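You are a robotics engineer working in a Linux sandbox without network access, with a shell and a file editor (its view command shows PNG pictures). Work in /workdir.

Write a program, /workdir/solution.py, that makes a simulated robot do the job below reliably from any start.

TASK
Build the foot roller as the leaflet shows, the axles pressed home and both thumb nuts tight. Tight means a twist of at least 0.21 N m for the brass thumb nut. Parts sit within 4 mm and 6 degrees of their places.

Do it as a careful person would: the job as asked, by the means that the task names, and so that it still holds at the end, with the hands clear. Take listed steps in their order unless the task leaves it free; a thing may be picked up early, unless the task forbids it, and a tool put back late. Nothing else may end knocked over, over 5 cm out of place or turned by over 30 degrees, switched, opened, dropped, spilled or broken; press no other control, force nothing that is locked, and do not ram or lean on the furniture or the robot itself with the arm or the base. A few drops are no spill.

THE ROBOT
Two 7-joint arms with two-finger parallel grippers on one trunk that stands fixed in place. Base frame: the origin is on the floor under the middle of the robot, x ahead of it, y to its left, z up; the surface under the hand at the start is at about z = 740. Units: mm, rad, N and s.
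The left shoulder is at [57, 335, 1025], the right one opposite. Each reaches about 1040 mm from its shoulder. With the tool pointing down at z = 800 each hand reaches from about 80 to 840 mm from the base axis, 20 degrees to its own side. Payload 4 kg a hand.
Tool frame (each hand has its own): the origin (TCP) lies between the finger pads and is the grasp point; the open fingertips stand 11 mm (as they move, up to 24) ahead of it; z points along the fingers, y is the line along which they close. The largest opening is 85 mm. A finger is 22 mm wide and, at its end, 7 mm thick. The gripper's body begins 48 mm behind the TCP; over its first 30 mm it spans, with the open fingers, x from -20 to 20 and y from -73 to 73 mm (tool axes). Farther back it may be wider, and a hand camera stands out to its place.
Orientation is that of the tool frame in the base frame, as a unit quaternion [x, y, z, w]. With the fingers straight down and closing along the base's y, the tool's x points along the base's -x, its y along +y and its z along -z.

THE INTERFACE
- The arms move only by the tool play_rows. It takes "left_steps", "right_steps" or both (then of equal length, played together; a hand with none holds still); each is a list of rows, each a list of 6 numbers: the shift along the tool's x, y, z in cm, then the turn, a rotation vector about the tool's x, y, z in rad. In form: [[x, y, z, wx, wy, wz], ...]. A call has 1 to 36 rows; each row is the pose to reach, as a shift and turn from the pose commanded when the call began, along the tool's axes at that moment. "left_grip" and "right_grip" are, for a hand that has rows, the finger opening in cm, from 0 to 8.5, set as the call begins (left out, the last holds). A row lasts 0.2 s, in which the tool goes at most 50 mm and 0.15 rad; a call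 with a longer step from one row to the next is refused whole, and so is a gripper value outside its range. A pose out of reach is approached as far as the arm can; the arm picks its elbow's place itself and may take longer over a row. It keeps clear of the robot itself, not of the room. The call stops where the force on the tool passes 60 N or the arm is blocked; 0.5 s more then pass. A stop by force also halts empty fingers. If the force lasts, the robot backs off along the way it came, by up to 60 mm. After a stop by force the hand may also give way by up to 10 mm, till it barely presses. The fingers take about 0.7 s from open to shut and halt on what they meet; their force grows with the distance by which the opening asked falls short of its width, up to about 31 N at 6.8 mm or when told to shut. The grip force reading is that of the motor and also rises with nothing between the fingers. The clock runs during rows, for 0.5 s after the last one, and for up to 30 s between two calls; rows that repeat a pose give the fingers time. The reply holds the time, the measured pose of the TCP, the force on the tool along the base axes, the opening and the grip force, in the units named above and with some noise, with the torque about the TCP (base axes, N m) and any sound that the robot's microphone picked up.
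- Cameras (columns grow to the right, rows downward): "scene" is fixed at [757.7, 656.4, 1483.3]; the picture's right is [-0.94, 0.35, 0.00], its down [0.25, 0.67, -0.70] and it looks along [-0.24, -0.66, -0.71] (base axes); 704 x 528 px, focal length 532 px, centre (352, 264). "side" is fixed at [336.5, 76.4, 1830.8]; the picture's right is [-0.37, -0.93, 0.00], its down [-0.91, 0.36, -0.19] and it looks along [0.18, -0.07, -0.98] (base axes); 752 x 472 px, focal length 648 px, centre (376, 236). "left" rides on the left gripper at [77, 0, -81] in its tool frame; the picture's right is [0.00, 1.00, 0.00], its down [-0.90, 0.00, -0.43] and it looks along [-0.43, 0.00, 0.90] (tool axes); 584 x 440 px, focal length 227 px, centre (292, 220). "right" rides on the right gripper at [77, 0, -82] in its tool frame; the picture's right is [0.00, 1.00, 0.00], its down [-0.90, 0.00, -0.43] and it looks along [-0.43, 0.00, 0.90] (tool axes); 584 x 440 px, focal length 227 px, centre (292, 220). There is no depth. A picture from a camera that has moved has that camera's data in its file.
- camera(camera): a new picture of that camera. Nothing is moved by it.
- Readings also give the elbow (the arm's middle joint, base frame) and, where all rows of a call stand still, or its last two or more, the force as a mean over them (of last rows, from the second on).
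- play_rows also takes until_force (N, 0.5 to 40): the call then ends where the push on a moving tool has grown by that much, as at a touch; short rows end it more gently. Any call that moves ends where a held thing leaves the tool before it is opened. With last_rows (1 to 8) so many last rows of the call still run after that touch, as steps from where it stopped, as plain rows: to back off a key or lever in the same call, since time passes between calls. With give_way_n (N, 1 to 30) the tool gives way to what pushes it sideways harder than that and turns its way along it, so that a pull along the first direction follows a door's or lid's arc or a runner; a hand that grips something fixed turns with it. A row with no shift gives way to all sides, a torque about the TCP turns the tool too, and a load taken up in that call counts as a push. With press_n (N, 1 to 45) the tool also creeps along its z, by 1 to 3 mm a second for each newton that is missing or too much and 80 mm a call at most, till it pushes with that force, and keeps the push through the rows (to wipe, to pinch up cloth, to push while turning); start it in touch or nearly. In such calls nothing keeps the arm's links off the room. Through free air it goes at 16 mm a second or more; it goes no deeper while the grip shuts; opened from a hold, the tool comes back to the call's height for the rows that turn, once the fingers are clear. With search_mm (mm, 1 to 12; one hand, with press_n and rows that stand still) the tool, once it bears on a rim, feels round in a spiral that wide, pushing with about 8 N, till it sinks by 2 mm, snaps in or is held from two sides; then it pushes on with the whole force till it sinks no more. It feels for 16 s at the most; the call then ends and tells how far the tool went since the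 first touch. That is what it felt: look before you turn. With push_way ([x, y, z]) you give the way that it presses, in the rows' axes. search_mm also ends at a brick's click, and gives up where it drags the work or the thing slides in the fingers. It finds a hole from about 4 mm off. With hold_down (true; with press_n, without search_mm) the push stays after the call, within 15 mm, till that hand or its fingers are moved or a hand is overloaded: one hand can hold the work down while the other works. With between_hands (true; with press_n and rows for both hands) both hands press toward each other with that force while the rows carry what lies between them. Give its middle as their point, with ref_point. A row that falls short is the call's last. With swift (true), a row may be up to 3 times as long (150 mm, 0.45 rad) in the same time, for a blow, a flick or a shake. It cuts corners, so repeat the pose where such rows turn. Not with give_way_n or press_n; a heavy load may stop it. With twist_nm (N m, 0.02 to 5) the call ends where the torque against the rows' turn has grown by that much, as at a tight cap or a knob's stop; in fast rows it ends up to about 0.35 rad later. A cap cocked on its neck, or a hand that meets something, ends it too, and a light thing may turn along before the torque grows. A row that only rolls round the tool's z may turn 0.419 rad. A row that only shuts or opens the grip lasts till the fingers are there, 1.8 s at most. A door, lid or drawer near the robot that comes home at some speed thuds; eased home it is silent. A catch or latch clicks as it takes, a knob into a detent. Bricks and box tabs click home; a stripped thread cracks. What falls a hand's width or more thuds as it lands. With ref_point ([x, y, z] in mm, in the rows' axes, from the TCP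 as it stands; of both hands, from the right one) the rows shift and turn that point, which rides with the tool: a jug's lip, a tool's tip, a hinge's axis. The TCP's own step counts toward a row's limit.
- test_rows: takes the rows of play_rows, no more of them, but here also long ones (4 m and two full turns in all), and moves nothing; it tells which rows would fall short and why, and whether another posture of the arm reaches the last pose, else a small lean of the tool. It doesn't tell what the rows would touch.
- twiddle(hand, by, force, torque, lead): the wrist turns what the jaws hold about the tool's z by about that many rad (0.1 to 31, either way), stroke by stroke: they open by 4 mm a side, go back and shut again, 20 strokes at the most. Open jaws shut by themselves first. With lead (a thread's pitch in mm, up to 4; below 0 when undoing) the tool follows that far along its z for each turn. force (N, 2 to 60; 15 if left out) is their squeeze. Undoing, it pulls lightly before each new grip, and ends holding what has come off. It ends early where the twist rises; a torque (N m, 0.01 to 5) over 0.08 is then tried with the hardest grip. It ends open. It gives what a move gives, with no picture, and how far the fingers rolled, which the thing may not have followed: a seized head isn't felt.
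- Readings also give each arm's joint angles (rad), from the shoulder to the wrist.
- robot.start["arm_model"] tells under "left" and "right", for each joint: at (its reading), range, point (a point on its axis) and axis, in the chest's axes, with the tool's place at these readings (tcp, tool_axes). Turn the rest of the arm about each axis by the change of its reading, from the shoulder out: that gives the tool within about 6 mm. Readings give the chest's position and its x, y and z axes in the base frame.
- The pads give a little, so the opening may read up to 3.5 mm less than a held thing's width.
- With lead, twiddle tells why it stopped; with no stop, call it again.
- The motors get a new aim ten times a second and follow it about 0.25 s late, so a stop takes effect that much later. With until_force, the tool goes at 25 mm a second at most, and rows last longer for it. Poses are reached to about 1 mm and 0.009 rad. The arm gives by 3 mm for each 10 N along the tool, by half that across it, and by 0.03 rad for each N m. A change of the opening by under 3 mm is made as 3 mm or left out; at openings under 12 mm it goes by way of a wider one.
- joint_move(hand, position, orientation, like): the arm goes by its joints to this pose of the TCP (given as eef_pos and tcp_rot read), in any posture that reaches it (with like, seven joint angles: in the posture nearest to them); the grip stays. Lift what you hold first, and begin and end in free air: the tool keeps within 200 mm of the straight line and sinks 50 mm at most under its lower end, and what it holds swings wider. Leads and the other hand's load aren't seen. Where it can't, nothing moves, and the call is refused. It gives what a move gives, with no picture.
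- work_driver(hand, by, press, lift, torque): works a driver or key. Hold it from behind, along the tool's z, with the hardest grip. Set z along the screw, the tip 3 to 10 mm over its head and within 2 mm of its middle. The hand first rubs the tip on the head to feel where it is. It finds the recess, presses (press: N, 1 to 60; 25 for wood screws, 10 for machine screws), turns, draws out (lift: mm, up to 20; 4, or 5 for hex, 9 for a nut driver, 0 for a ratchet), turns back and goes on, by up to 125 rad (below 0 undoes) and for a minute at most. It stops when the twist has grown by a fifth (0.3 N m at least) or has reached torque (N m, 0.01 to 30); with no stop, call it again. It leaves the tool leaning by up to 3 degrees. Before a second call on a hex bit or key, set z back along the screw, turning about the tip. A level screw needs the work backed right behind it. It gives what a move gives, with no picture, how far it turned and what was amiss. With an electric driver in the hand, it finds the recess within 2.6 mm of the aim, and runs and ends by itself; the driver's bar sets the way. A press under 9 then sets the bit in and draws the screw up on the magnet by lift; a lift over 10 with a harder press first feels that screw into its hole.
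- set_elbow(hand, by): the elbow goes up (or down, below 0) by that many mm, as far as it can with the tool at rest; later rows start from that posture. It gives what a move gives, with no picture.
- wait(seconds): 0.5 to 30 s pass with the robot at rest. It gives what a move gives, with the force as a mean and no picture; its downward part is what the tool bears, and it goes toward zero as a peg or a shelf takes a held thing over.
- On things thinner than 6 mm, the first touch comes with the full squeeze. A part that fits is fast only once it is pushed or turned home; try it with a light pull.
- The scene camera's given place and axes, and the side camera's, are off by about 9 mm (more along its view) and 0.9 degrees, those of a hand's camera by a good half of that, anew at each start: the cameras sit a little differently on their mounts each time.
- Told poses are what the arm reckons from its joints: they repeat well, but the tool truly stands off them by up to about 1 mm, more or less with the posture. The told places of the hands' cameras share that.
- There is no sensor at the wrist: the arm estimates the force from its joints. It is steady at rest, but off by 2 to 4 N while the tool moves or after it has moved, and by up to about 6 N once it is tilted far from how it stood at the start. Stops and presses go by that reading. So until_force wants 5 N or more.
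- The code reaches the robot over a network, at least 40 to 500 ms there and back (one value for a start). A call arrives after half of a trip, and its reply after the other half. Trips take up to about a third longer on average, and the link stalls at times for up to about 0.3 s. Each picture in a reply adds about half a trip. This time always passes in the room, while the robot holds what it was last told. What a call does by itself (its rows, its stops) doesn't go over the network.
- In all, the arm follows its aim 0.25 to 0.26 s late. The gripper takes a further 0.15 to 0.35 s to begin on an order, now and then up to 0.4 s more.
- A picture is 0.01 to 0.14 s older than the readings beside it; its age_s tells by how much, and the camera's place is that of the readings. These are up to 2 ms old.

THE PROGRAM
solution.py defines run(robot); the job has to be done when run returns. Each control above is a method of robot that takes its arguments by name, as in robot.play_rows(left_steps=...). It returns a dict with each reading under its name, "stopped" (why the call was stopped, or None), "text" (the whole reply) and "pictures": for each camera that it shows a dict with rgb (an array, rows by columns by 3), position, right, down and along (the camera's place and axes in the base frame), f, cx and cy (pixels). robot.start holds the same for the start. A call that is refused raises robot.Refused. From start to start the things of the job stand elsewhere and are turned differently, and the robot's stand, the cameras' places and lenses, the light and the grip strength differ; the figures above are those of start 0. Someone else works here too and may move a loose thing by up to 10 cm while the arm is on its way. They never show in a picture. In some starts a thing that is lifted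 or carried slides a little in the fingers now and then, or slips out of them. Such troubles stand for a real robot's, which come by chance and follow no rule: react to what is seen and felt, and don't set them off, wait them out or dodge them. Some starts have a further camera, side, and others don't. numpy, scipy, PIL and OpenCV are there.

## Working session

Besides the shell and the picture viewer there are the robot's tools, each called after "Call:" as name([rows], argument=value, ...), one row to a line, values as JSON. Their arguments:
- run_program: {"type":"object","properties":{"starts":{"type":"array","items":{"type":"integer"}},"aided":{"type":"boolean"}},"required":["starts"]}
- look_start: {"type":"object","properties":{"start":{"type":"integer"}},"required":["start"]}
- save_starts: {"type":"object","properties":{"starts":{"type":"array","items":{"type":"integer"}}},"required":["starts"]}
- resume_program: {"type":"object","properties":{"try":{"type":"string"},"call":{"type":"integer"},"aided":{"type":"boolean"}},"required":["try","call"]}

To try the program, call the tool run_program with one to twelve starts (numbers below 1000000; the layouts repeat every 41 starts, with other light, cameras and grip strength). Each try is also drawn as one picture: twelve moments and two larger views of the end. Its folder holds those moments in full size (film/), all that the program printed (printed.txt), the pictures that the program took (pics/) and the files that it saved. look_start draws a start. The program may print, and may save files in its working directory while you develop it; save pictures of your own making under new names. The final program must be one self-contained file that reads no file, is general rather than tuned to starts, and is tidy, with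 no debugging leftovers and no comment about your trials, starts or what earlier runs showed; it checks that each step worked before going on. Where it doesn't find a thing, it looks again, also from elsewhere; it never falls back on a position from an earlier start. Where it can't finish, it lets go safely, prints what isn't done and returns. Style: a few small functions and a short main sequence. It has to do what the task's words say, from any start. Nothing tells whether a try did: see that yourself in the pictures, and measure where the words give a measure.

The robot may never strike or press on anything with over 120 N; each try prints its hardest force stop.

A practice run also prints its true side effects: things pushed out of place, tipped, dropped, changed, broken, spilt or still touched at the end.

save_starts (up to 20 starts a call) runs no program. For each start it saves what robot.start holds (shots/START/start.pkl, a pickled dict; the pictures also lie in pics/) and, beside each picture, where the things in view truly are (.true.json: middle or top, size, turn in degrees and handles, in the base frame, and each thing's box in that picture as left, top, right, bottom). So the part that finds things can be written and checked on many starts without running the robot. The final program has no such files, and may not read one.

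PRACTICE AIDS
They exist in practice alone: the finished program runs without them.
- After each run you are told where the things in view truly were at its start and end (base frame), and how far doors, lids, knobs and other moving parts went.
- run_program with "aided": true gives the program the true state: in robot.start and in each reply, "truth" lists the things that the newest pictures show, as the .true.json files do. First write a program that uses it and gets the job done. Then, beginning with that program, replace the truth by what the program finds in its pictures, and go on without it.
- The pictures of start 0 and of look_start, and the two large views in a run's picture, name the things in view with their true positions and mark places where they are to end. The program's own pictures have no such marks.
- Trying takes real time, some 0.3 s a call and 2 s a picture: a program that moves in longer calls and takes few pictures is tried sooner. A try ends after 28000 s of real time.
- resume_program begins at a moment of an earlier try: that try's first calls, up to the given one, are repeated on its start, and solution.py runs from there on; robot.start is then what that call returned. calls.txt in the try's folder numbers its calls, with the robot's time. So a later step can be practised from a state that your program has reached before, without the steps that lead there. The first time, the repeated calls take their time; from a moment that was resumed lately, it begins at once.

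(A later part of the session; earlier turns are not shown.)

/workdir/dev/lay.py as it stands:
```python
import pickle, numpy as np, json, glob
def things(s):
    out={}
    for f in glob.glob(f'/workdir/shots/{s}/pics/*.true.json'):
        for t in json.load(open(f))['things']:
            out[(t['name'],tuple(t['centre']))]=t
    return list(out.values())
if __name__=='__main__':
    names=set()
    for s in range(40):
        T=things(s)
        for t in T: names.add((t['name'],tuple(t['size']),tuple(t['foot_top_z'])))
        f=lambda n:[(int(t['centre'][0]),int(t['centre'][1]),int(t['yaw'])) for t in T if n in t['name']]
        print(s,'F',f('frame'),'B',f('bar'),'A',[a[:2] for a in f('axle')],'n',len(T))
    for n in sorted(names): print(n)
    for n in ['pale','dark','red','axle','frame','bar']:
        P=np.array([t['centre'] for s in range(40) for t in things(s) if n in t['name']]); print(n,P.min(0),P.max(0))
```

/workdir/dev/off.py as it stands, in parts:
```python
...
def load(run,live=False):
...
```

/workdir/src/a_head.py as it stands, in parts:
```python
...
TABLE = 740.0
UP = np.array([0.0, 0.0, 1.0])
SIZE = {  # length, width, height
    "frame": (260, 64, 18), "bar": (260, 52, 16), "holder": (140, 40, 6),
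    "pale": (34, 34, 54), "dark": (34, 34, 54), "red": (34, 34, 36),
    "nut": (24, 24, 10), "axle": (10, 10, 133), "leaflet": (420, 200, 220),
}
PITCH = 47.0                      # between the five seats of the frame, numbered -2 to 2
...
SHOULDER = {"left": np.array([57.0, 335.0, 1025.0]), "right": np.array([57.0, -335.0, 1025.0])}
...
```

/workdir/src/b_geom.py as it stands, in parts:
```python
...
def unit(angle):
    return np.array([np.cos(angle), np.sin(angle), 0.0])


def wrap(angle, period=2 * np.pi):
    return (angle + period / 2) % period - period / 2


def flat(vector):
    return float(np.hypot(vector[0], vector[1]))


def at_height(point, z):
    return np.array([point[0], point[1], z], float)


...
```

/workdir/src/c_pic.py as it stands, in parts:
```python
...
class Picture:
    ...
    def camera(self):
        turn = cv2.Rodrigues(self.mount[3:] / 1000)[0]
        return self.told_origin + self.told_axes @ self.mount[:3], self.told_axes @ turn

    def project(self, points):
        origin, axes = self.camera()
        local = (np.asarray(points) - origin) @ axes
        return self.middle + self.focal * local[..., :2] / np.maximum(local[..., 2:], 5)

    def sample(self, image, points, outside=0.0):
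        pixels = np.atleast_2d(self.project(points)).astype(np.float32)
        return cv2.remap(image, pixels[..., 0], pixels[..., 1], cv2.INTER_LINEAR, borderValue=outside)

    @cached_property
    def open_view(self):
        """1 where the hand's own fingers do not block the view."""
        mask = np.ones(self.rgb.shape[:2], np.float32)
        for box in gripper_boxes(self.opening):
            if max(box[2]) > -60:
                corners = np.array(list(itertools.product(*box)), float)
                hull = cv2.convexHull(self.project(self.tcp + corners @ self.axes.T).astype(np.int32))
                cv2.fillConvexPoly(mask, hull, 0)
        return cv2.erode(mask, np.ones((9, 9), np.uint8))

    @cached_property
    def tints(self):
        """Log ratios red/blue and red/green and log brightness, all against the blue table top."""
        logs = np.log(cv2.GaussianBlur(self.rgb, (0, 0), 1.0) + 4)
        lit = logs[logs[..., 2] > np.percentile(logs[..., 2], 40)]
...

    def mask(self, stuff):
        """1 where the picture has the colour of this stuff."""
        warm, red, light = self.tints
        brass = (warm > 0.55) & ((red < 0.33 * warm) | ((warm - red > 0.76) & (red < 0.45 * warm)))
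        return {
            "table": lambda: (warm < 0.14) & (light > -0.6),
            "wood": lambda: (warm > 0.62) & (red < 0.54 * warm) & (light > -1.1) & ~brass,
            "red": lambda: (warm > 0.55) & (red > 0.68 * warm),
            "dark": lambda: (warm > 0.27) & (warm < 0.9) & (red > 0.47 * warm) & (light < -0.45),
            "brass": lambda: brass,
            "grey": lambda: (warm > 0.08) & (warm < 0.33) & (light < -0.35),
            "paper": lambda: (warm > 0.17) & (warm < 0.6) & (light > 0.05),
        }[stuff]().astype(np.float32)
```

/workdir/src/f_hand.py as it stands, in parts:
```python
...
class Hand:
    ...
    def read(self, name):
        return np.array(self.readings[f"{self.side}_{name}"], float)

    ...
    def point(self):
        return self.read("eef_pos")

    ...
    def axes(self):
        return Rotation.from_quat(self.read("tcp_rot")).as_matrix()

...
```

View /workdir/dev/v.jpg

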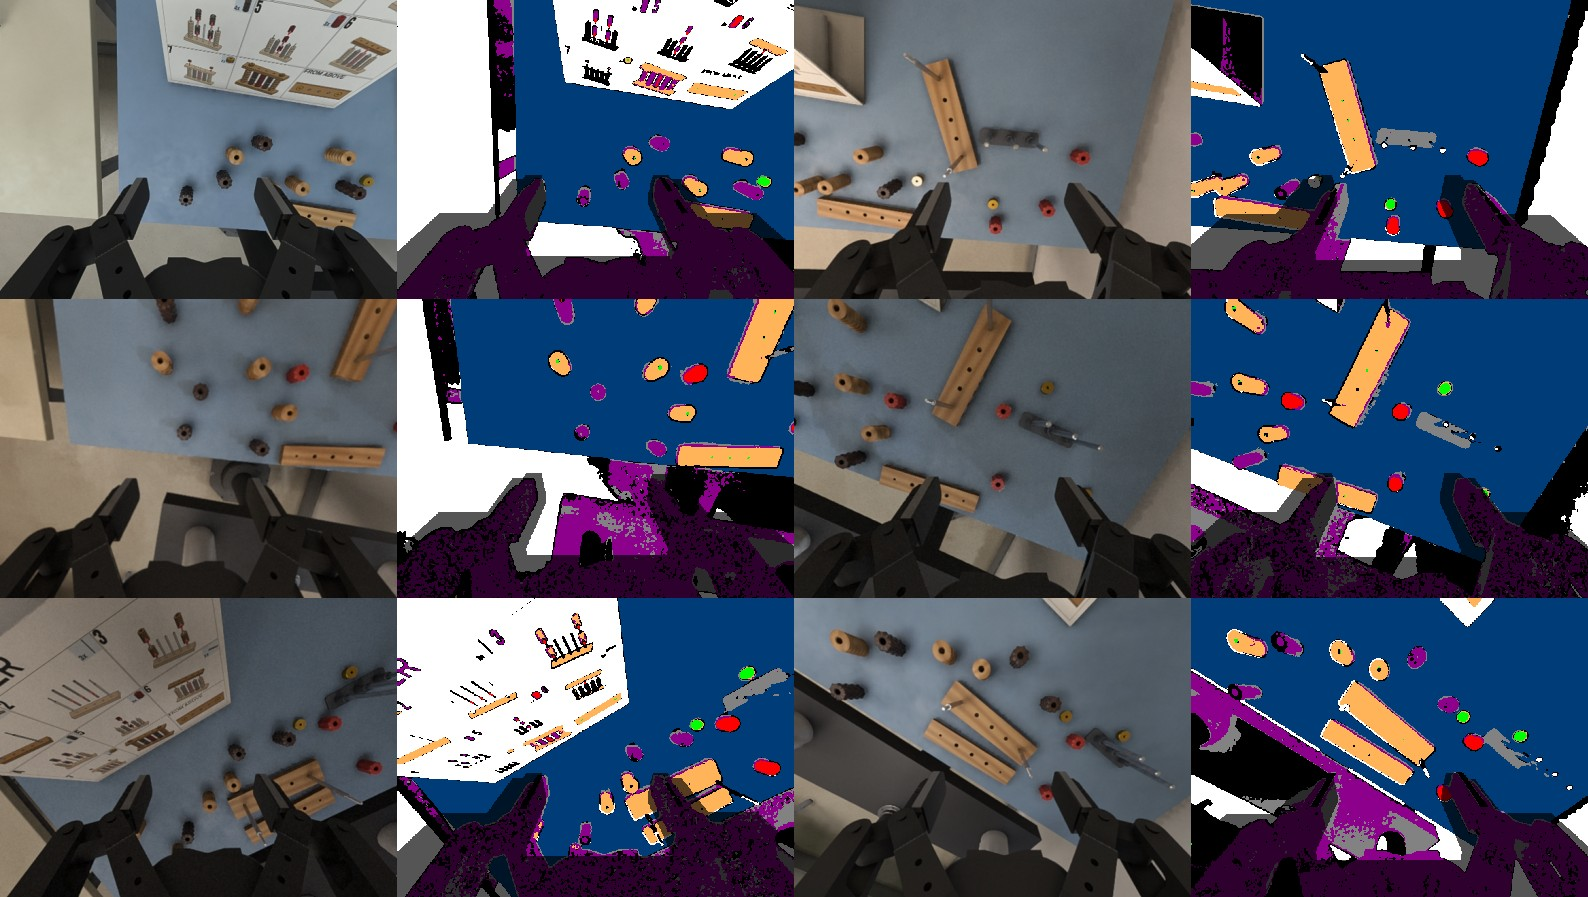

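```bash
cd /workdir; cat > src/d_fit.py <<'E'
# ---------------------------------------------------------------- exact places from edges

@dataclass(eq=False)
class Thing:
    kind: str
    at: np.ndarray                # the middle of its foot
    yaw: float = 0.0

    def place(self, along, across=0.0, up=0.0):
        return self.at + along * unit(self.yaw) + across * unit(self.yaw + np.pi / 2) + up * UP


def circle(radius, count=20):
    rays = np.array([unit(angle) for angle in np.arange(count) * 2 * np.pi / count])
    return radius * rays, rays


@lru_cache(maxsize=None)
def outline(kind):
    """Points on the edges of a board's top face, and at each the way from wood to not wood."""
    length, width, height = SIZE[kind]
    points, ways = [], []
    for s in (-1, 1):
        for t in np.linspace(-1, 1, 28):
            points.append([t * (length / 2 - 6), s * width / 2, 0])
            ways.append([0, s, 0])
        for t in np.linspace(-1, 1, 10):
            points.append([s * length / 2, t * (width / 2 - 6), 0])
            ways.append([s, 0, 0])
    for seat in range(-2, 3) if kind == "bar" else range(-1, 2):
        rim, rays = circle(3.5 if abs(seat) == 2 else 5.6, 12)
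        points += list(rim + [seat * PITCH, 0, 0])
        ways += list(-rays)
    return np.array(points) + height * UP, np.array(ways, float)


def turned(points, yaw):
    return points @ np.array([unit(yaw), unit(yaw + np.pi / 2), UP])


def trace(picture, image, points, ways, reach):
    """Looks across each edge point for the sharpest fall of image.
    Returns the pixels found, the directions searched and the falls (0 for none)."""
    pixels = picture.project(points)
    ahead = picture.project(points + 0.2 * ways) - pixels
    along = picture.project(points + 0.2 * np.cross(ways, UP)) - pixels
    across = along[:, ::-1] * [-1, 1]
    across *= (np.sign((across * ahead).sum(1)) / (np.linalg.norm(across, axis=1) + 1e-9))[:, None]
    steps = np.arange(-reach - 1, reach + 1.01, 0.5)
    lines = (pixels[:, None] + steps[:, None] * across[:, None]).astype(np.float32)
    seen = cv2.remap(picture.open_view, lines[..., 0], lines[..., 1], cv2.INTER_LINEAR).min(1) > 0.99
    profile = cv2.remap(image, lines[..., 0], lines[..., 1], cv2.INTER_CUBIC, borderMode=cv2.BORDER_REPLICATE)
    fall = profile[:, :-2] - profile[:, 2:]
    best, each = np.clip(fall.argmax(1), 1, fall.shape[1] - 2), np.arange(len(points))
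    before, peak, after = (fall[each, best + k] for k in (-1, 0, 1))
    offset = steps[best + 1] + 0.25 * np.clip((after - before) / np.maximum(2 * peak - before - after, 1e-6), -1, 1)
    return pixels + offset[:, None] * across, across, peak * (seen & (peak >= before) & (peak >= after))


def fit_board(board, pictures, mount=None, reaches=(6, 3, 2)):
    """Moves the board, and the camera's mount if given, till its outline lies on the edges in the
    pictures. Returns which points of the outline then match, by picture."""
    local, ways = outline(board.kind)

    def misfits(values, found):
        board.at, board.yaw = at_height(values, board.at[2]), values[2] / 100
        if mount is not None:
            mount[:] = values[3:]
        points = board.at + turned(local, board.yaw)
        return np.array([np.where(good, ((picture.project(points) - pixels) * across).sum(1), 9.0)
                         for picture, (pixels, across, good) in zip(pictures, found)])

    for reach in reaches:
        found = []
        for picture in pictures:
            points = board.at + turned(local, board.yaw)
            pixels, across, fall = trace(picture, picture.wood_edges, points, turned(ways, board.yaw), reach)
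            found.append((pixels, across, fall > 0.06))
        start = np.r_[board.at[:2], board.yaw * 100, [] if mount is None else mount]
        values = least_squares(lambda v: np.r_[misfits(v, found).ravel(), (v - start) / 30], start,
                               loss="cauchy", f_scale=reach / 5, max_nfev=12).x
        errors = misfits(values, found)
    return np.abs(errors) < 0.6


E
cat >> src/c_pic.py <<'E'
E
python3 - <<'E'
s=open('/workdir/src/c_pic.py').read()
s=s.replace('''    def mask(self, stuff):''','''    @cached_property
    def wood_edges(self):
        """Red light, about 1 on a wooden top face; it falls off at every edge and hole of the wood."""
        red = cv2.GaussianBlur(self.rgb[..., 0], (0, 0), 0.7) ** 2
        wood = red[self.mask("wood") > 0]
        return red / (np.percentile(wood, 70) if wood.size else 180.0 ** 2)

    def mask(self, stuff):''')
open('/workdir/src/c_pic.py','w').write(s)
E
cat > src/e_find.py <<'E'
# ---------------------------------------------------------------- finding things on the table

CELL = 3.0
GRID = np.stack(np.meshgrid(np.arange(150, 1100, CELL), np.arange(-750, 780, CELL), [0.0], indexing="ij"), -1)[:, :, 0]


def cell_of(point):
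    return tuple(np.clip(np.round((point[:2] - GRID[0, 0, :2]) / CELL).astype(int), 0, np.array(GRID.shape[:2]) - 1))


def table_map(pictures, stuff, heights):
    """For each spot of the table, how surely this stuff is over it at all these heights (0 to 1).
    Near views count most; a spot that no picture shows gives 0."""
    total, weights = np.zeros(GRID.shape[:2]), np.full(GRID.shape[:2], 1e-3)
    planes = [GRID + (TABLE + height) * UP for height in heights]
    for picture in pictures:
        mask = picture.mask(stuff)
        weight = np.min([picture.sample(picture.open_view, plane) for plane in planes], axis=0)
        weight = weight * (400 / np.linalg.norm(planes[0] - picture.told_origin, axis=-1)) ** 6
        total += weight * np.min([picture.sample(mask, plane) for plane in planes], axis=0)
        weights += weight
    return (total / weights).astype(np.float32)


def box_distance(points, middle, yaw, length, width, round_=0.0):
    """Signed distance, seen from above, to a box with rounded corners."""
    local = np.abs(turned(points - middle, -yaw)[..., :2]) - [length / 2 - round_, width / 2 - round_]
    return np.linalg.norm(np.maximum(local, 0), axis=-1) + np.minimum(local.max(-1), 0) - round_


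def stencil(half_size):
    ticks = np.arange(-(half_size // CELL), half_size // CELL + 1) * CELL
    return np.stack(np.meshgrid(ticks, ticks, [0.0], indexing="ij"), -1)[:, :, 0]


def mean_over(image, region):
    return cv2.filter2D(image, -1, (region / region.sum()).astype(np.float32), borderType=cv2.BORDER_CONSTANT)


def best_pose(score_at, yaws):
    """The highest score over all spots and these yaws, with its spot and yaw."""
    scores = ((score_at(yaw), yaw) for yaw in yaws)
    score, yaw = max(scores, key=lambda pair: pair[0].max())
    return float(score.max()), at_height(GRID[np.unravel_index(score.argmax(), score.shape)], TABLE), float(yaw)


def find_box(evidence, kind):
    """The best place for a box of this kind: evidence inside it and none right around it."""
    length, width, _ = SIZE[kind]
    points = stencil(length / 2 + 25)

    def score_at(yaw):
        distance = box_distance(points, 0, yaw, length, width)
        inside, around = distance < 0, (distance >= 0) & (distance < 7)
        return cv2.filter2D(evidence, -1, (inside / inside.sum() - around / around.sum()).astype(np.float32))

    score, at, yaw = best_pose(score_at, np.arange(0, np.pi, 0.045))
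    return score, Thing(kind, at, yaw)


def find_boards(pictures, kinds):
    """The frame and the bar. They differ in width and holes, so their edges tell which is which."""
    evidence, spots = table_map(pictures, "wood", [17]), []
    for _ in kinds:
        score, board = find_box(evidence, "frame")
        if score > 0.3:
            evidence[box_distance(GRID, board.at, board.yaw, 275, 76) < 0] = 0
            spots.append(board)

    def tried(spot, kind):
        fits = []
        for picture in sorted(pictures, key=lambda p: flat(p.told_origin - spot.at))[:3]:
            board = Thing(kind, spot.at, spot.yaw)
            fits.append((fit_board(board, [picture], reaches=(10, 5, 3, 2)).mean(), board))
        return max(fits, key=lambda fit: fit[0])

    fits = {(spot, kind): tried(spot, kind) for spot in spots for kind in kinds}
    choices = [[fits[pair] for pair in zip(spots, order)] for order in itertools.permutations(kinds)]
    best = max(choices, key=lambda choice: sum(share for share, _ in choice))
    return [board for share, board in best if share > 0.3]


E
cat > dev/t1.py <<'E'
import sys,time; sys.path.insert(0,'/workdir/dev')
from off import *
for s in (1,2,6,9,29,34):
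    P,m=load(f'007_start{s}'); T={t['name'].split()[-1]:t for t in truth_of(s)}
    t0=time.time()
    B=find_boards(P[:4]+P[10:14],['frame','bar'])
    print(s,[(b.kind,(b.at-T[b.kind]['centre'])[:2].round(1),round(np.degrees(wrap(b.yaw-np.radians(T[b.kind]['yaw']),np.pi)),1)) for b in B],round(time.time()-t0,1))
    for side,o in (('left',0),('right',10)):
        b=min(B,key=lambda b:flat(b.at-SHOULDER[side]))
        for idx in (range(10),range(4,10),(0,1,2,3,4,6,9),(0,1,2,3,4,7,9),(0,1,2,3,4,6,7,9)):
            m[side][:]=0; c=Thing(b.kind,b.at,b.yaw); pics=[P[o+i] for i in idx]
            for p in pics: p.__dict__.pop('open_view',None)
            g=fit_board(c,pics,m[side],reaches=(16,10,6,3,2,2))
            p=P[o+6]; og,ax=p.camera(); m2=p.axes.T@(og-p.tcp)
            if len(idx)==10: ref=m[side].copy(); q=p.tcp+p.axes@[0,0,60]; loc=(q-og)@ax; print('  ',side,b.kind,m[side],g.mean(1),(c.at-T[b.kind]['centre'])[:2])
            else: print('       ',len(idx),m[side]-ref,'err at tool',p.axes.T@(og+ax@loc-q))
E
python3 dev/t1.py
```

```text
1 [('bar', array([-0.9, -0.8]), np.float64(0.7)), ('frame', array([-0.9, -1.2]), np.float64(0.1))] 1.5
   left bar [-6.76 -2.99 -5.87 -5.65 -4.4  -1.57] [1.   0.48 0.99 0.99 1.   1.   1.   0.98 1.   1.  ] [0.14 0.59]
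        6 [ -0.9   -0.37  -0.01  -1.74   6.22 -17.6 ] err at tool [0.24 0.35 0.03]
        7 [ 0.14  0.01 -0.02  0.15 -0.28  0.09] err at tool [ 0.02  0.1  -0.  ]
        7 [-0.08 -0.18  0.03 -0.36  0.23  0.1 ] err at tool [ 0.1  -0.04  0.07]
        8 [ 0.02  0.01 -0.02  0.08 -0.04 -0.02] err at tool [ 0.01  0.01 -0.01]
   right bar [-0.42  0.52 -0.4   3.34 -0.5   2.96] [0.35 0.32 0.82 1.   1.   1.   1.   1.   1.   1.  ] [0.11 0.34]
        6 [-0.21  0.08  0.01  0.3   0.35  1.44] err at tool [-0.03 -0.16  0.  ]
        7 [ 0.04  0.01  0.03  0.14 -0.15 -0.13] err at tool [-0.    0.01  0.03]
        7 [ 0.08 -0.03  0.02  0.05 -0.19 -0.25] err at tool [0.03 0.05 0.03]
        8 [ 0.02  0.02  0.04  0.16 -0.13 -0.12] err at tool [-0.01 -0.    0.04]
2 [('bar', array([ 8.4, -9.5]), np.float64(0.1)), ('frame', array([  0.2, -13.2]), np.float64(0.2))] 1.4
   left bar [-1.63  1.21 -6.24  5.55 -2.09 -1.49] [1.   0.05 0.74 1.   1.   1.   1.   0.99 1.   1.  ] [1.04 1.07]
        6 [ -0.84   0.14   0.14   0.35   5.57 -14.77] err at tool [-0.08  0.22  0.1 ]
        7 [ 0.08 -0.13  0.03 -0.39 -0.12  0.01] err at tool [0.05 0.06 0.05]
        7 [-0.05 -0.27  0.05 -0.82  0.1   0.03] err at tool [ 0.1  -0.03  0.1 ]
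        8 [ 0.01 -0.15  0.   -0.51 -0.04 -0.04] err at tool [0.06 0.   0.03]
   right bar [-11.72  -1.68   1.54  -2.5   -2.92  -4.62] [0.76 0.35 0.74 1.   1.   1.   1.   0.99 1.   1.  ] [0.07 0.62]
        6 [ 0.14  0.28 -0.05  0.63  0.76 -5.89] err at tool [-0.07  0.32 -0.1 ]
        7 [ 0.02 -0.15  0.01 -0.42  0.03 -0.17] err at tool [0.07 0.03 0.04]
        7 [17.45 16.    4.83 20.98 -6.3  38.62] err at tool [-13.99  16.11  -1.03]
        8 [-0.01 -0.04 -0.02 -0.19  0.07 -0.06] err at tool [ 0.02  0.   -0.01]
6 [('bar', array([4.8, 2.1]), np.float64(-0.0)), ('frame', array([2.6, 0.6]), np.float64(-0.8))] 1.4
   left bar [ 3.01  1.8  -6.62 -0.96  3.85 -5.61] [0.96 0.57 0.83 0.97 1.   1.   1.   0.84 1.   1.  ] [0.12 0.68]
        6 [ -3.2   -0.81  -0.14  -2.75  18.54 -41.09] err at tool [0.36 0.23 0.  ]
        7 [ 0.19  0.06 -0.11  0.28 -0.46  0.1 ] err at tool [ 0.03  0.12 -0.1 ]
        7 [-0.44 -0.18  0.03 -0.45  1.02 -0.34] err at tool [ 0.09 -0.26  0.07]
        8 [ 0.01  0.1  -0.16  0.33 -0.09 -0.24] err at tool [ 0.02  0.   -0.17]
   right bar [ 3.16  1.13 -6.46  2.1  -2.59 -8.47] [0.26 0.02 0.6  1.   1.   1.   1.   1.   1.   1.  ] [-0.65  0.31]
        6 [-0.23  0.62  0.04  1.95  1.92 -5.94] err at tool [-0.31  0.13 -0.08]
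        7 [-0.01 -0.07 -0.09 -0.39  0.09  0.45] err at tool [ 0.04  0.   -0.09]
        7 [ 0.03 -0.17 -0.05 -0.53  0.08  0.05] err at tool [ 0.1   0.04 -0.01]
        8 [-0.05 -0.04 -0.08 -0.28  0.12  0.53] err at tool [ 0.03 -0.03 -0.07]
9 [('bar', array([-1.3, -6.7]), np.float64(0.1)), ('frame', array([-7.6, -2.8]), np.float64(0.4))] 1.4
   left bar [ 2.21 -1.29  4.37  3.96  7.46 -7.1 ] [0.74 0.12 0.7  1.   0.99 1.   1.   1.   1.   1.  ] [-0.3   0.36]
        6 [-0.92 -0.12 -0.1  -0.5   4.44 -6.68] err at tool [ 0.07 -0.14 -0.07]
        7 [ 0.    0.07 -0.    0.12 -0.12 -0.11] err at tool [-0.04 -0.01 -0.02]
        7 [-0.03 -0.05 -0.02 -0.15 -0.11  0.03] err at tool [ 0.03 -0.05 -0.01]
        8 [ 0.01  0.04 -0.04  0.06 -0.18 -0.05] err at tool [-0.01 -0.02 -0.04]
   right bar [-2.05 -6.19 -0.67 -2.   -9.3   8.92] [1.   0.12 0.77 1.   1.   1.   1.   0.99 1.   1.  ] [-0.02  0.  ]
        6 [ 1.19 -0.31 -0.14 -0.94 -7.29 18.27] err at tool [ 0.19 -0.25 -0.08]
        7 [-0.08  0.06  0.05  0.16  0.13 -0.01] err at tool [-0.06 -0.06  0.04]
        7 [ 0.16 -0.18  0.11 -0.51 -0.35 -0.1 ] err at tool [0.04 0.1  0.13]
        8 [ 0.01 -0.05  0.03 -0.17  0.   -0.04] err at tool [0.01 0.01 0.04]
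29 [('bar', array([ 7.3, -1.2]), np.float64(-0.2)), ('frame', array([ 7.3, -2.7]), np.float64(-0.0))] 1.4
   left bar [ 7.04  1.26 -4.94  8.44 -8.52 -2.16] [1.   0.1  0.61 0.99 1.   0.99 0.99 0.99 1.   1.  ] [-0.38  0.93]
        6 [ 0.15 -0.05 -0.11 -0.42 -2.42 10.35] err at tool [ 0.1  -0.35 -0.1 ]
        7 [-0.01 -0.11 -0.03 -0.31 -0.13 -0.09] err at tool [ 0.07 -0.03 -0.  ]
        7 [ 0.06  0.23  0.    0.56 -0.16 -0.22] err at tool [-0.13  0.03 -0.05]
        8 [ 0.02 -0.05 -0.01 -0.18 -0.13 -0.14] err at tool [ 0.02  0.   -0.  ]
   right bar [-4.81  1.56  2.06 -6.46 -0.91 -4.12] [0.77 0.01 0.62 0.99 1.   1.   1.   0.98 1.   0.99] [-0.05 -0.07]
        6 [-0.1  -0.28 -0.13 -0.94  0.21  0.5 ] err at tool [ 0.17 -0.07 -0.07]
        7 [ 0.03  0.15  0.    0.55 -0.09 -0.18] err at tool [-0.06  0.01 -0.02]
        7 [ 0.01  0.09 -0.01  0.39 -0.04 -0.24] err at tool [-0.02  0.01 -0.02]
        8 [ 0.03  0.09  0.02  0.4  -0.1  -0.22] err at tool [-0.03  0.01  0.01]
34 [('bar', array([ 8.5, -2.8]), np.float64(0.3)), ('frame', array([ 6.6, -3. ]), np.float64(0.4))] 1.4
   left bar [ -2.66   0.66 -11.31  -4.6    2.81   7.48] [0.9  0.   0.37 0.99 1.   1.   1.   1.   1.   1.  ] [ 0.03 -0.66]
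        6 [-0.33  0.22  0.08  0.7   0.85  1.06] err at tool [-0.13 -0.2   0.03]
        7 [ 0.03  0.14 -0.12  0.25 -0.2  -0.05] err at tool [-0.04 -0.01 -0.15]
        7 [-0.13  0.17  0.03  0.38  0.25  0.04] err at tool [-0.11 -0.09 -0.02]
        8 [ 0.    0.04 -0.    0.09 -0.09  0.06] err at tool [-0.02 -0.01 -0.01]
   right bar [-5.78  3.21 -7.3  -3.43 -0.97  1.51] [0.6  0.12 0.51 1.   1.   1.   1.   0.98 1.   1.  ] [-0.07 -0.89]
        6 [ -1.24  -0.66  -0.22  -2.66   9.53 -26.4 ] err at tool [ 0.45  0.49 -0.11]
        7 [ 0.04 -0.37 -0.03 -0.95  0.22  0.45] err at tool [0.2  0.08 0.06]
        7 [-0.54  0.25 -0.14  0.52  1.35  0.5 ] err at tool [-0.08 -0.31 -0.2 ]
        8 [-0.05 -0.07 -0.03 -0.23  0.25  0.28] err at tool [ 0.04 -0.01 -0.01]
```

```bash
cd /workdir && ls && ls src dev runs && wc -l src/*.py && cat src/a_head.py src/b_geom.py src/c_pic.py
```

```text
dev
pics
runs
shots
solution.py
src
start0
dev:
ba.py
base.py
col.py
e1.py
e2.py
e3.py
e4.py
e5.py
grid.py
hooks.py
lay.py
leaf.jpg
m_scene_0.jpg
m_scene_1.jpg
m_scene_2.jpg
m_scene_3.jpg
m_side_0.jpg
m_side_1.jpg
m_side_2.jpg
m_side_3.jpg
maps.py
maps0.jpg
maps1.jpg
mont.py
off.py
show.py
t1.py
v.jpg

runs:
003_start0
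004_start0
005_start36
006_start0
006_start10
006_start13
006_start3
006_start34
006_start6
007_start1
007_start2
007_start29
007_start34
007_start6
007_start9

src:
a_head.py
b_geom.py
c_pic.py
d_fit.py
e_find.py
f_hand.py
   35 src/a_head.py
   78 src/b_geom.py
   68 src/c_pic.py
   85 src/d_fit.py
   82 src/e_find.py
   82 src/f_hand.py
  430 total
"""Builds the foot roller of the leaflet with two arms and their hand cameras.

The hands survey the table and calibrate their cameras on the two boards. Then every part is
looked at again, picked, measured in the fingers, brought to its seat and checked there.
Lengths are in mm and angles in rad, in the base frame unless a comment says otherwise.
"""
import itertools
from dataclasses import dataclass, field
from functools import cached_property, lru_cache

import cv2
import numpy as np
from scipy.optimize import least_squares
from scipy.spatial.transform import Rotation

# ---------------------------------------------------------------- the kit and the robot

TABLE = 740.0
UP = np.array([0.0, 0.0, 1.0])
SIZE = {  # length, width, height
    "frame": (260, 64, 18), "bar": (260, 52, 16), "holder": (140, 40, 6),
    "pale": (34, 34, 54), "dark": (34, 34, 54), "red": (34, 34, 36),
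    "nut": (24, 24, 10), "axle": (10, 10, 133), "leaflet": (420, 200, 220),
}
PITCH = 47.0                      # between the five seats of the frame, numbered -2 to 2
FRAME_TOP = TABLE + 18
POST_TOP = TABLE + 155
SHOULDER = {"left": np.array([57.0, 335.0, 1025.0]), "right": np.array([57.0, -335.0, 1025.0])}
UPPER_ARM, FOREARM, WRIST_TO_TCP = 421.0, 314.5, 309.5


class Trouble(Exception):
    """A step did not go as it should."""


# ---------------------------------------------------------------- geometry

def unit(angle):
    return np.array([np.cos(angle), np.sin(angle), 0.0])


def wrap(angle, period=2 * np.pi):
    return (angle + period / 2) % period - period / 2


def flat(vector):
    return float(np.hypot(vector[0], vector[1]))


def at_height(point, z):
    return np.array([point[0], point[1], z], float)


def tool_axes(heading, lean):
    """Fingers down with the camera side toward heading; lean tips the fingers that way too."""
    ahead = unit(heading)
    x, z = np.cos(lean) * ahead + np.sin(lean) * UP, np.sin(lean) * ahead - np.cos(lean) * UP
    return np.array([x, [ahead[1], -ahead[0], 0.0], z]).T


def bearing(side, point):
    return float(np.arctan2(point[1] - SHOULDER[side][1], point[0] - SHOULDER[side][0]))


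def reaches(side, point, heading, lean):
    """Whether the arm, elbow up, holds this pose well inside the ranges of its joints."""
    _, y, z = tool_axes(heading, lean).T
    wrist = point - WRIST_TO_TCP * z
    span = np.linalg.norm(wrist - SHOULDER[side])
    if not 300 < span < UPPER_ARM + FOREARM - 14 or wrist[0] < 150:
        return False
    outward = bearing(side, wrist)
    slope = np.arcsin((wrist[2] - SHOULDER[side][2]) / span)
    slope -= np.arccos((span ** 2 + FOREARM ** 2 - UPPER_ARM ** 2) / (2 * span * FOREARM))
    forearm = np.cos(slope) * unit(outward) + np.sin(slope) * UP
    bend = np.arccos(forearm @ z)
    hinge = np.cross(forearm, z) / max(np.sin(bend), 1e-6)
    return bool(0.35 < bend < 1.93 and hinge @ unit(outward + np.pi / 2) > 0.3
                and -y @ hinge > np.cos(2.6) and abs(heading - outward) < 2.7)


def fingertip(opening):
    """How far the fingertips stand ahead of the TCP."""
    return np.sqrt(57.2 ** 2 - (opening / 2 - 6) ** 2) - 33.0


def gripper_boxes(opening):
    """The hand as boxes in its tool frame, each given by its x, y and z ranges."""
    half, tip = opening / 2, fingertip(opening)
    wide = max(68, half + 33)
    boxes = [((-20, 20), (-wide, wide), (-105, -50)), ((-36, 36), (-36, 36), (-260, -105)),
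             ((-56, -29), (-15, 15), (-124, -85)), ((64, 102), (-15, 15), (-122, -84)),
             ((36, 70), (-6, 6), (-128, -105)), ((36, 85), (-47, 47), (-176, -134))]
    for s in (-1, 1):
        boxes += [((-11, 11), (s * half, s * (half + 7)), (tip - 6, tip)),
                  ((-11, 11), (s * half, s * (half + 14)), (tip - 39, tip - 6)),
                  ((-16, 16), (s * half, s * min(half + 42, 76)), (-50, tip - 39))]
    return boxes


@lru_cache(maxsize=None)
def gripper_points(opening):
    """Points on the surface of the hand, in its tool frame."""
    points = []
    for box in gripper_boxes(opening):
        ticks = [np.linspace(a, b, int(abs(b - a) / 8) + 2) for a, b in box]
        grid = np.stack(np.meshgrid(*ticks, indexing="ij"), -1)
        inner = np.zeros(grid.shape[:3], bool)
        inner[1:-1, 1:-1, 1:-1] = True
        points.append(grid[~inner])
    return np.concatenate(points)


# ---------------------------------------------------------------- pictures

class Picture:
    """A hand camera's picture. mount is that camera's own correction (mm, mrad), shared by all
    its pictures, so that a later calibration also mends the earlier ones."""

    def __init__(self, shot, mount, tcp, axes, opening):
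        self.rgb = np.asarray(shot["rgb"], np.float32)
        self.focal, self.middle = shot["f"], np.array([shot["cx"], shot["cy"]]) - 0.5
        self.told_origin = np.asarray(shot["position"], float)
        self.told_axes = Rotation.from_matrix(np.array([shot["right"], shot["down"], shot["along"]]).T).as_matrix()
        self.mount, self.tcp, self.axes, self.opening = mount, tcp, axes, opening

    def camera(self):
        turn = cv2.Rodrigues(self.mount[3:] / 1000)[0]
        return self.told_origin + self.told_axes @ self.mount[:3], self.told_axes @ turn

    def project(self, points):
        origin, axes = self.camera()
        local = (np.asarray(points) - origin) @ axes
        return self.middle + self.focal * local[..., :2] / np.maximum(local[..., 2:], 5)

    def sample(self, image, points, outside=0.0):
        pixels = np.atleast_2d(self.project(points)).astype(np.float32)
        return cv2.remap(image, pixels[..., 0], pixels[..., 1], cv2.INTER_LINEAR, borderValue=outside)

    @cached_property
    def open_view(self):
        """1 where the hand's own fingers do not block the view."""
        mask = np.ones(self.rgb.shape[:2], np.float32)
        for box in gripper_boxes(self.opening):
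            if max(box[2]) > -60:
                corners = np.array(list(itertools.product(*box)), float)
                hull = cv2.convexHull(self.project(self.tcp + corners @ self.axes.T).astype(np.int32))
                cv2.fillConvexPoly(mask, hull, 0)
        return cv2.erode(mask, np.ones((9, 9), np.uint8))

    @cached_property
    def tints(self):
        """Log ratios red/blue and red/green and log brightness, all against the blue table top."""
        logs = np.log(cv2.GaussianBlur(self.rgb, (0, 0), 1.0) + 4)
        lit = logs[logs[..., 2] > np.percentile(logs[..., 2], 40)]
        warmth = lit[:, 0] - lit[:, 2]
        logs = logs - np.median(lit[warmth <= np.percentile(warmth, 20)], axis=0)
        return logs[..., 0] - logs[..., 2], logs[..., 0] - logs[..., 1], logs.mean(-1)

    @cached_property
    def wood_edges(self):
        """Red light, about 1 on a wooden top face; it falls off at every edge and hole of the wood."""
        red = cv2.GaussianBlur(self.rgb[..., 0], (0, 0), 0.7) ** 2
        wood = red[self.mask("wood") > 0]
        return red / (np.percentile(wood, 70) if wood.size else 180.0 ** 2)

    def mask(self, stuff):
        """1 where the picture has the colour of this stuff."""
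        warm, red, light = self.tints
        brass = (warm > 0.55) & ((red < 0.33 * warm) | ((warm - red > 0.76) & (red < 0.45 * warm)))
        return {
            "table": lambda: (warm < 0.14) & (light > -0.6),
            "wood": lambda: (warm > 0.62) & (red < 0.54 * warm) & (light > -1.1) & ~brass,
            "red": lambda: (warm > 0.55) & (red > 0.68 * warm),
            "dark": lambda: (warm > 0.27) & (warm < 0.9) & (red > 0.47 * warm) & (light < -0.45),
            "brass": lambda: brass,
            "grey": lambda: (warm > 0.08) & (warm < 0.33) & (light < -0.35),
            "paper": lambda: (warm > 0.17) & (warm < 0.6) & (light > 0.05),
        }[stuff]().astype(np.float32)
```

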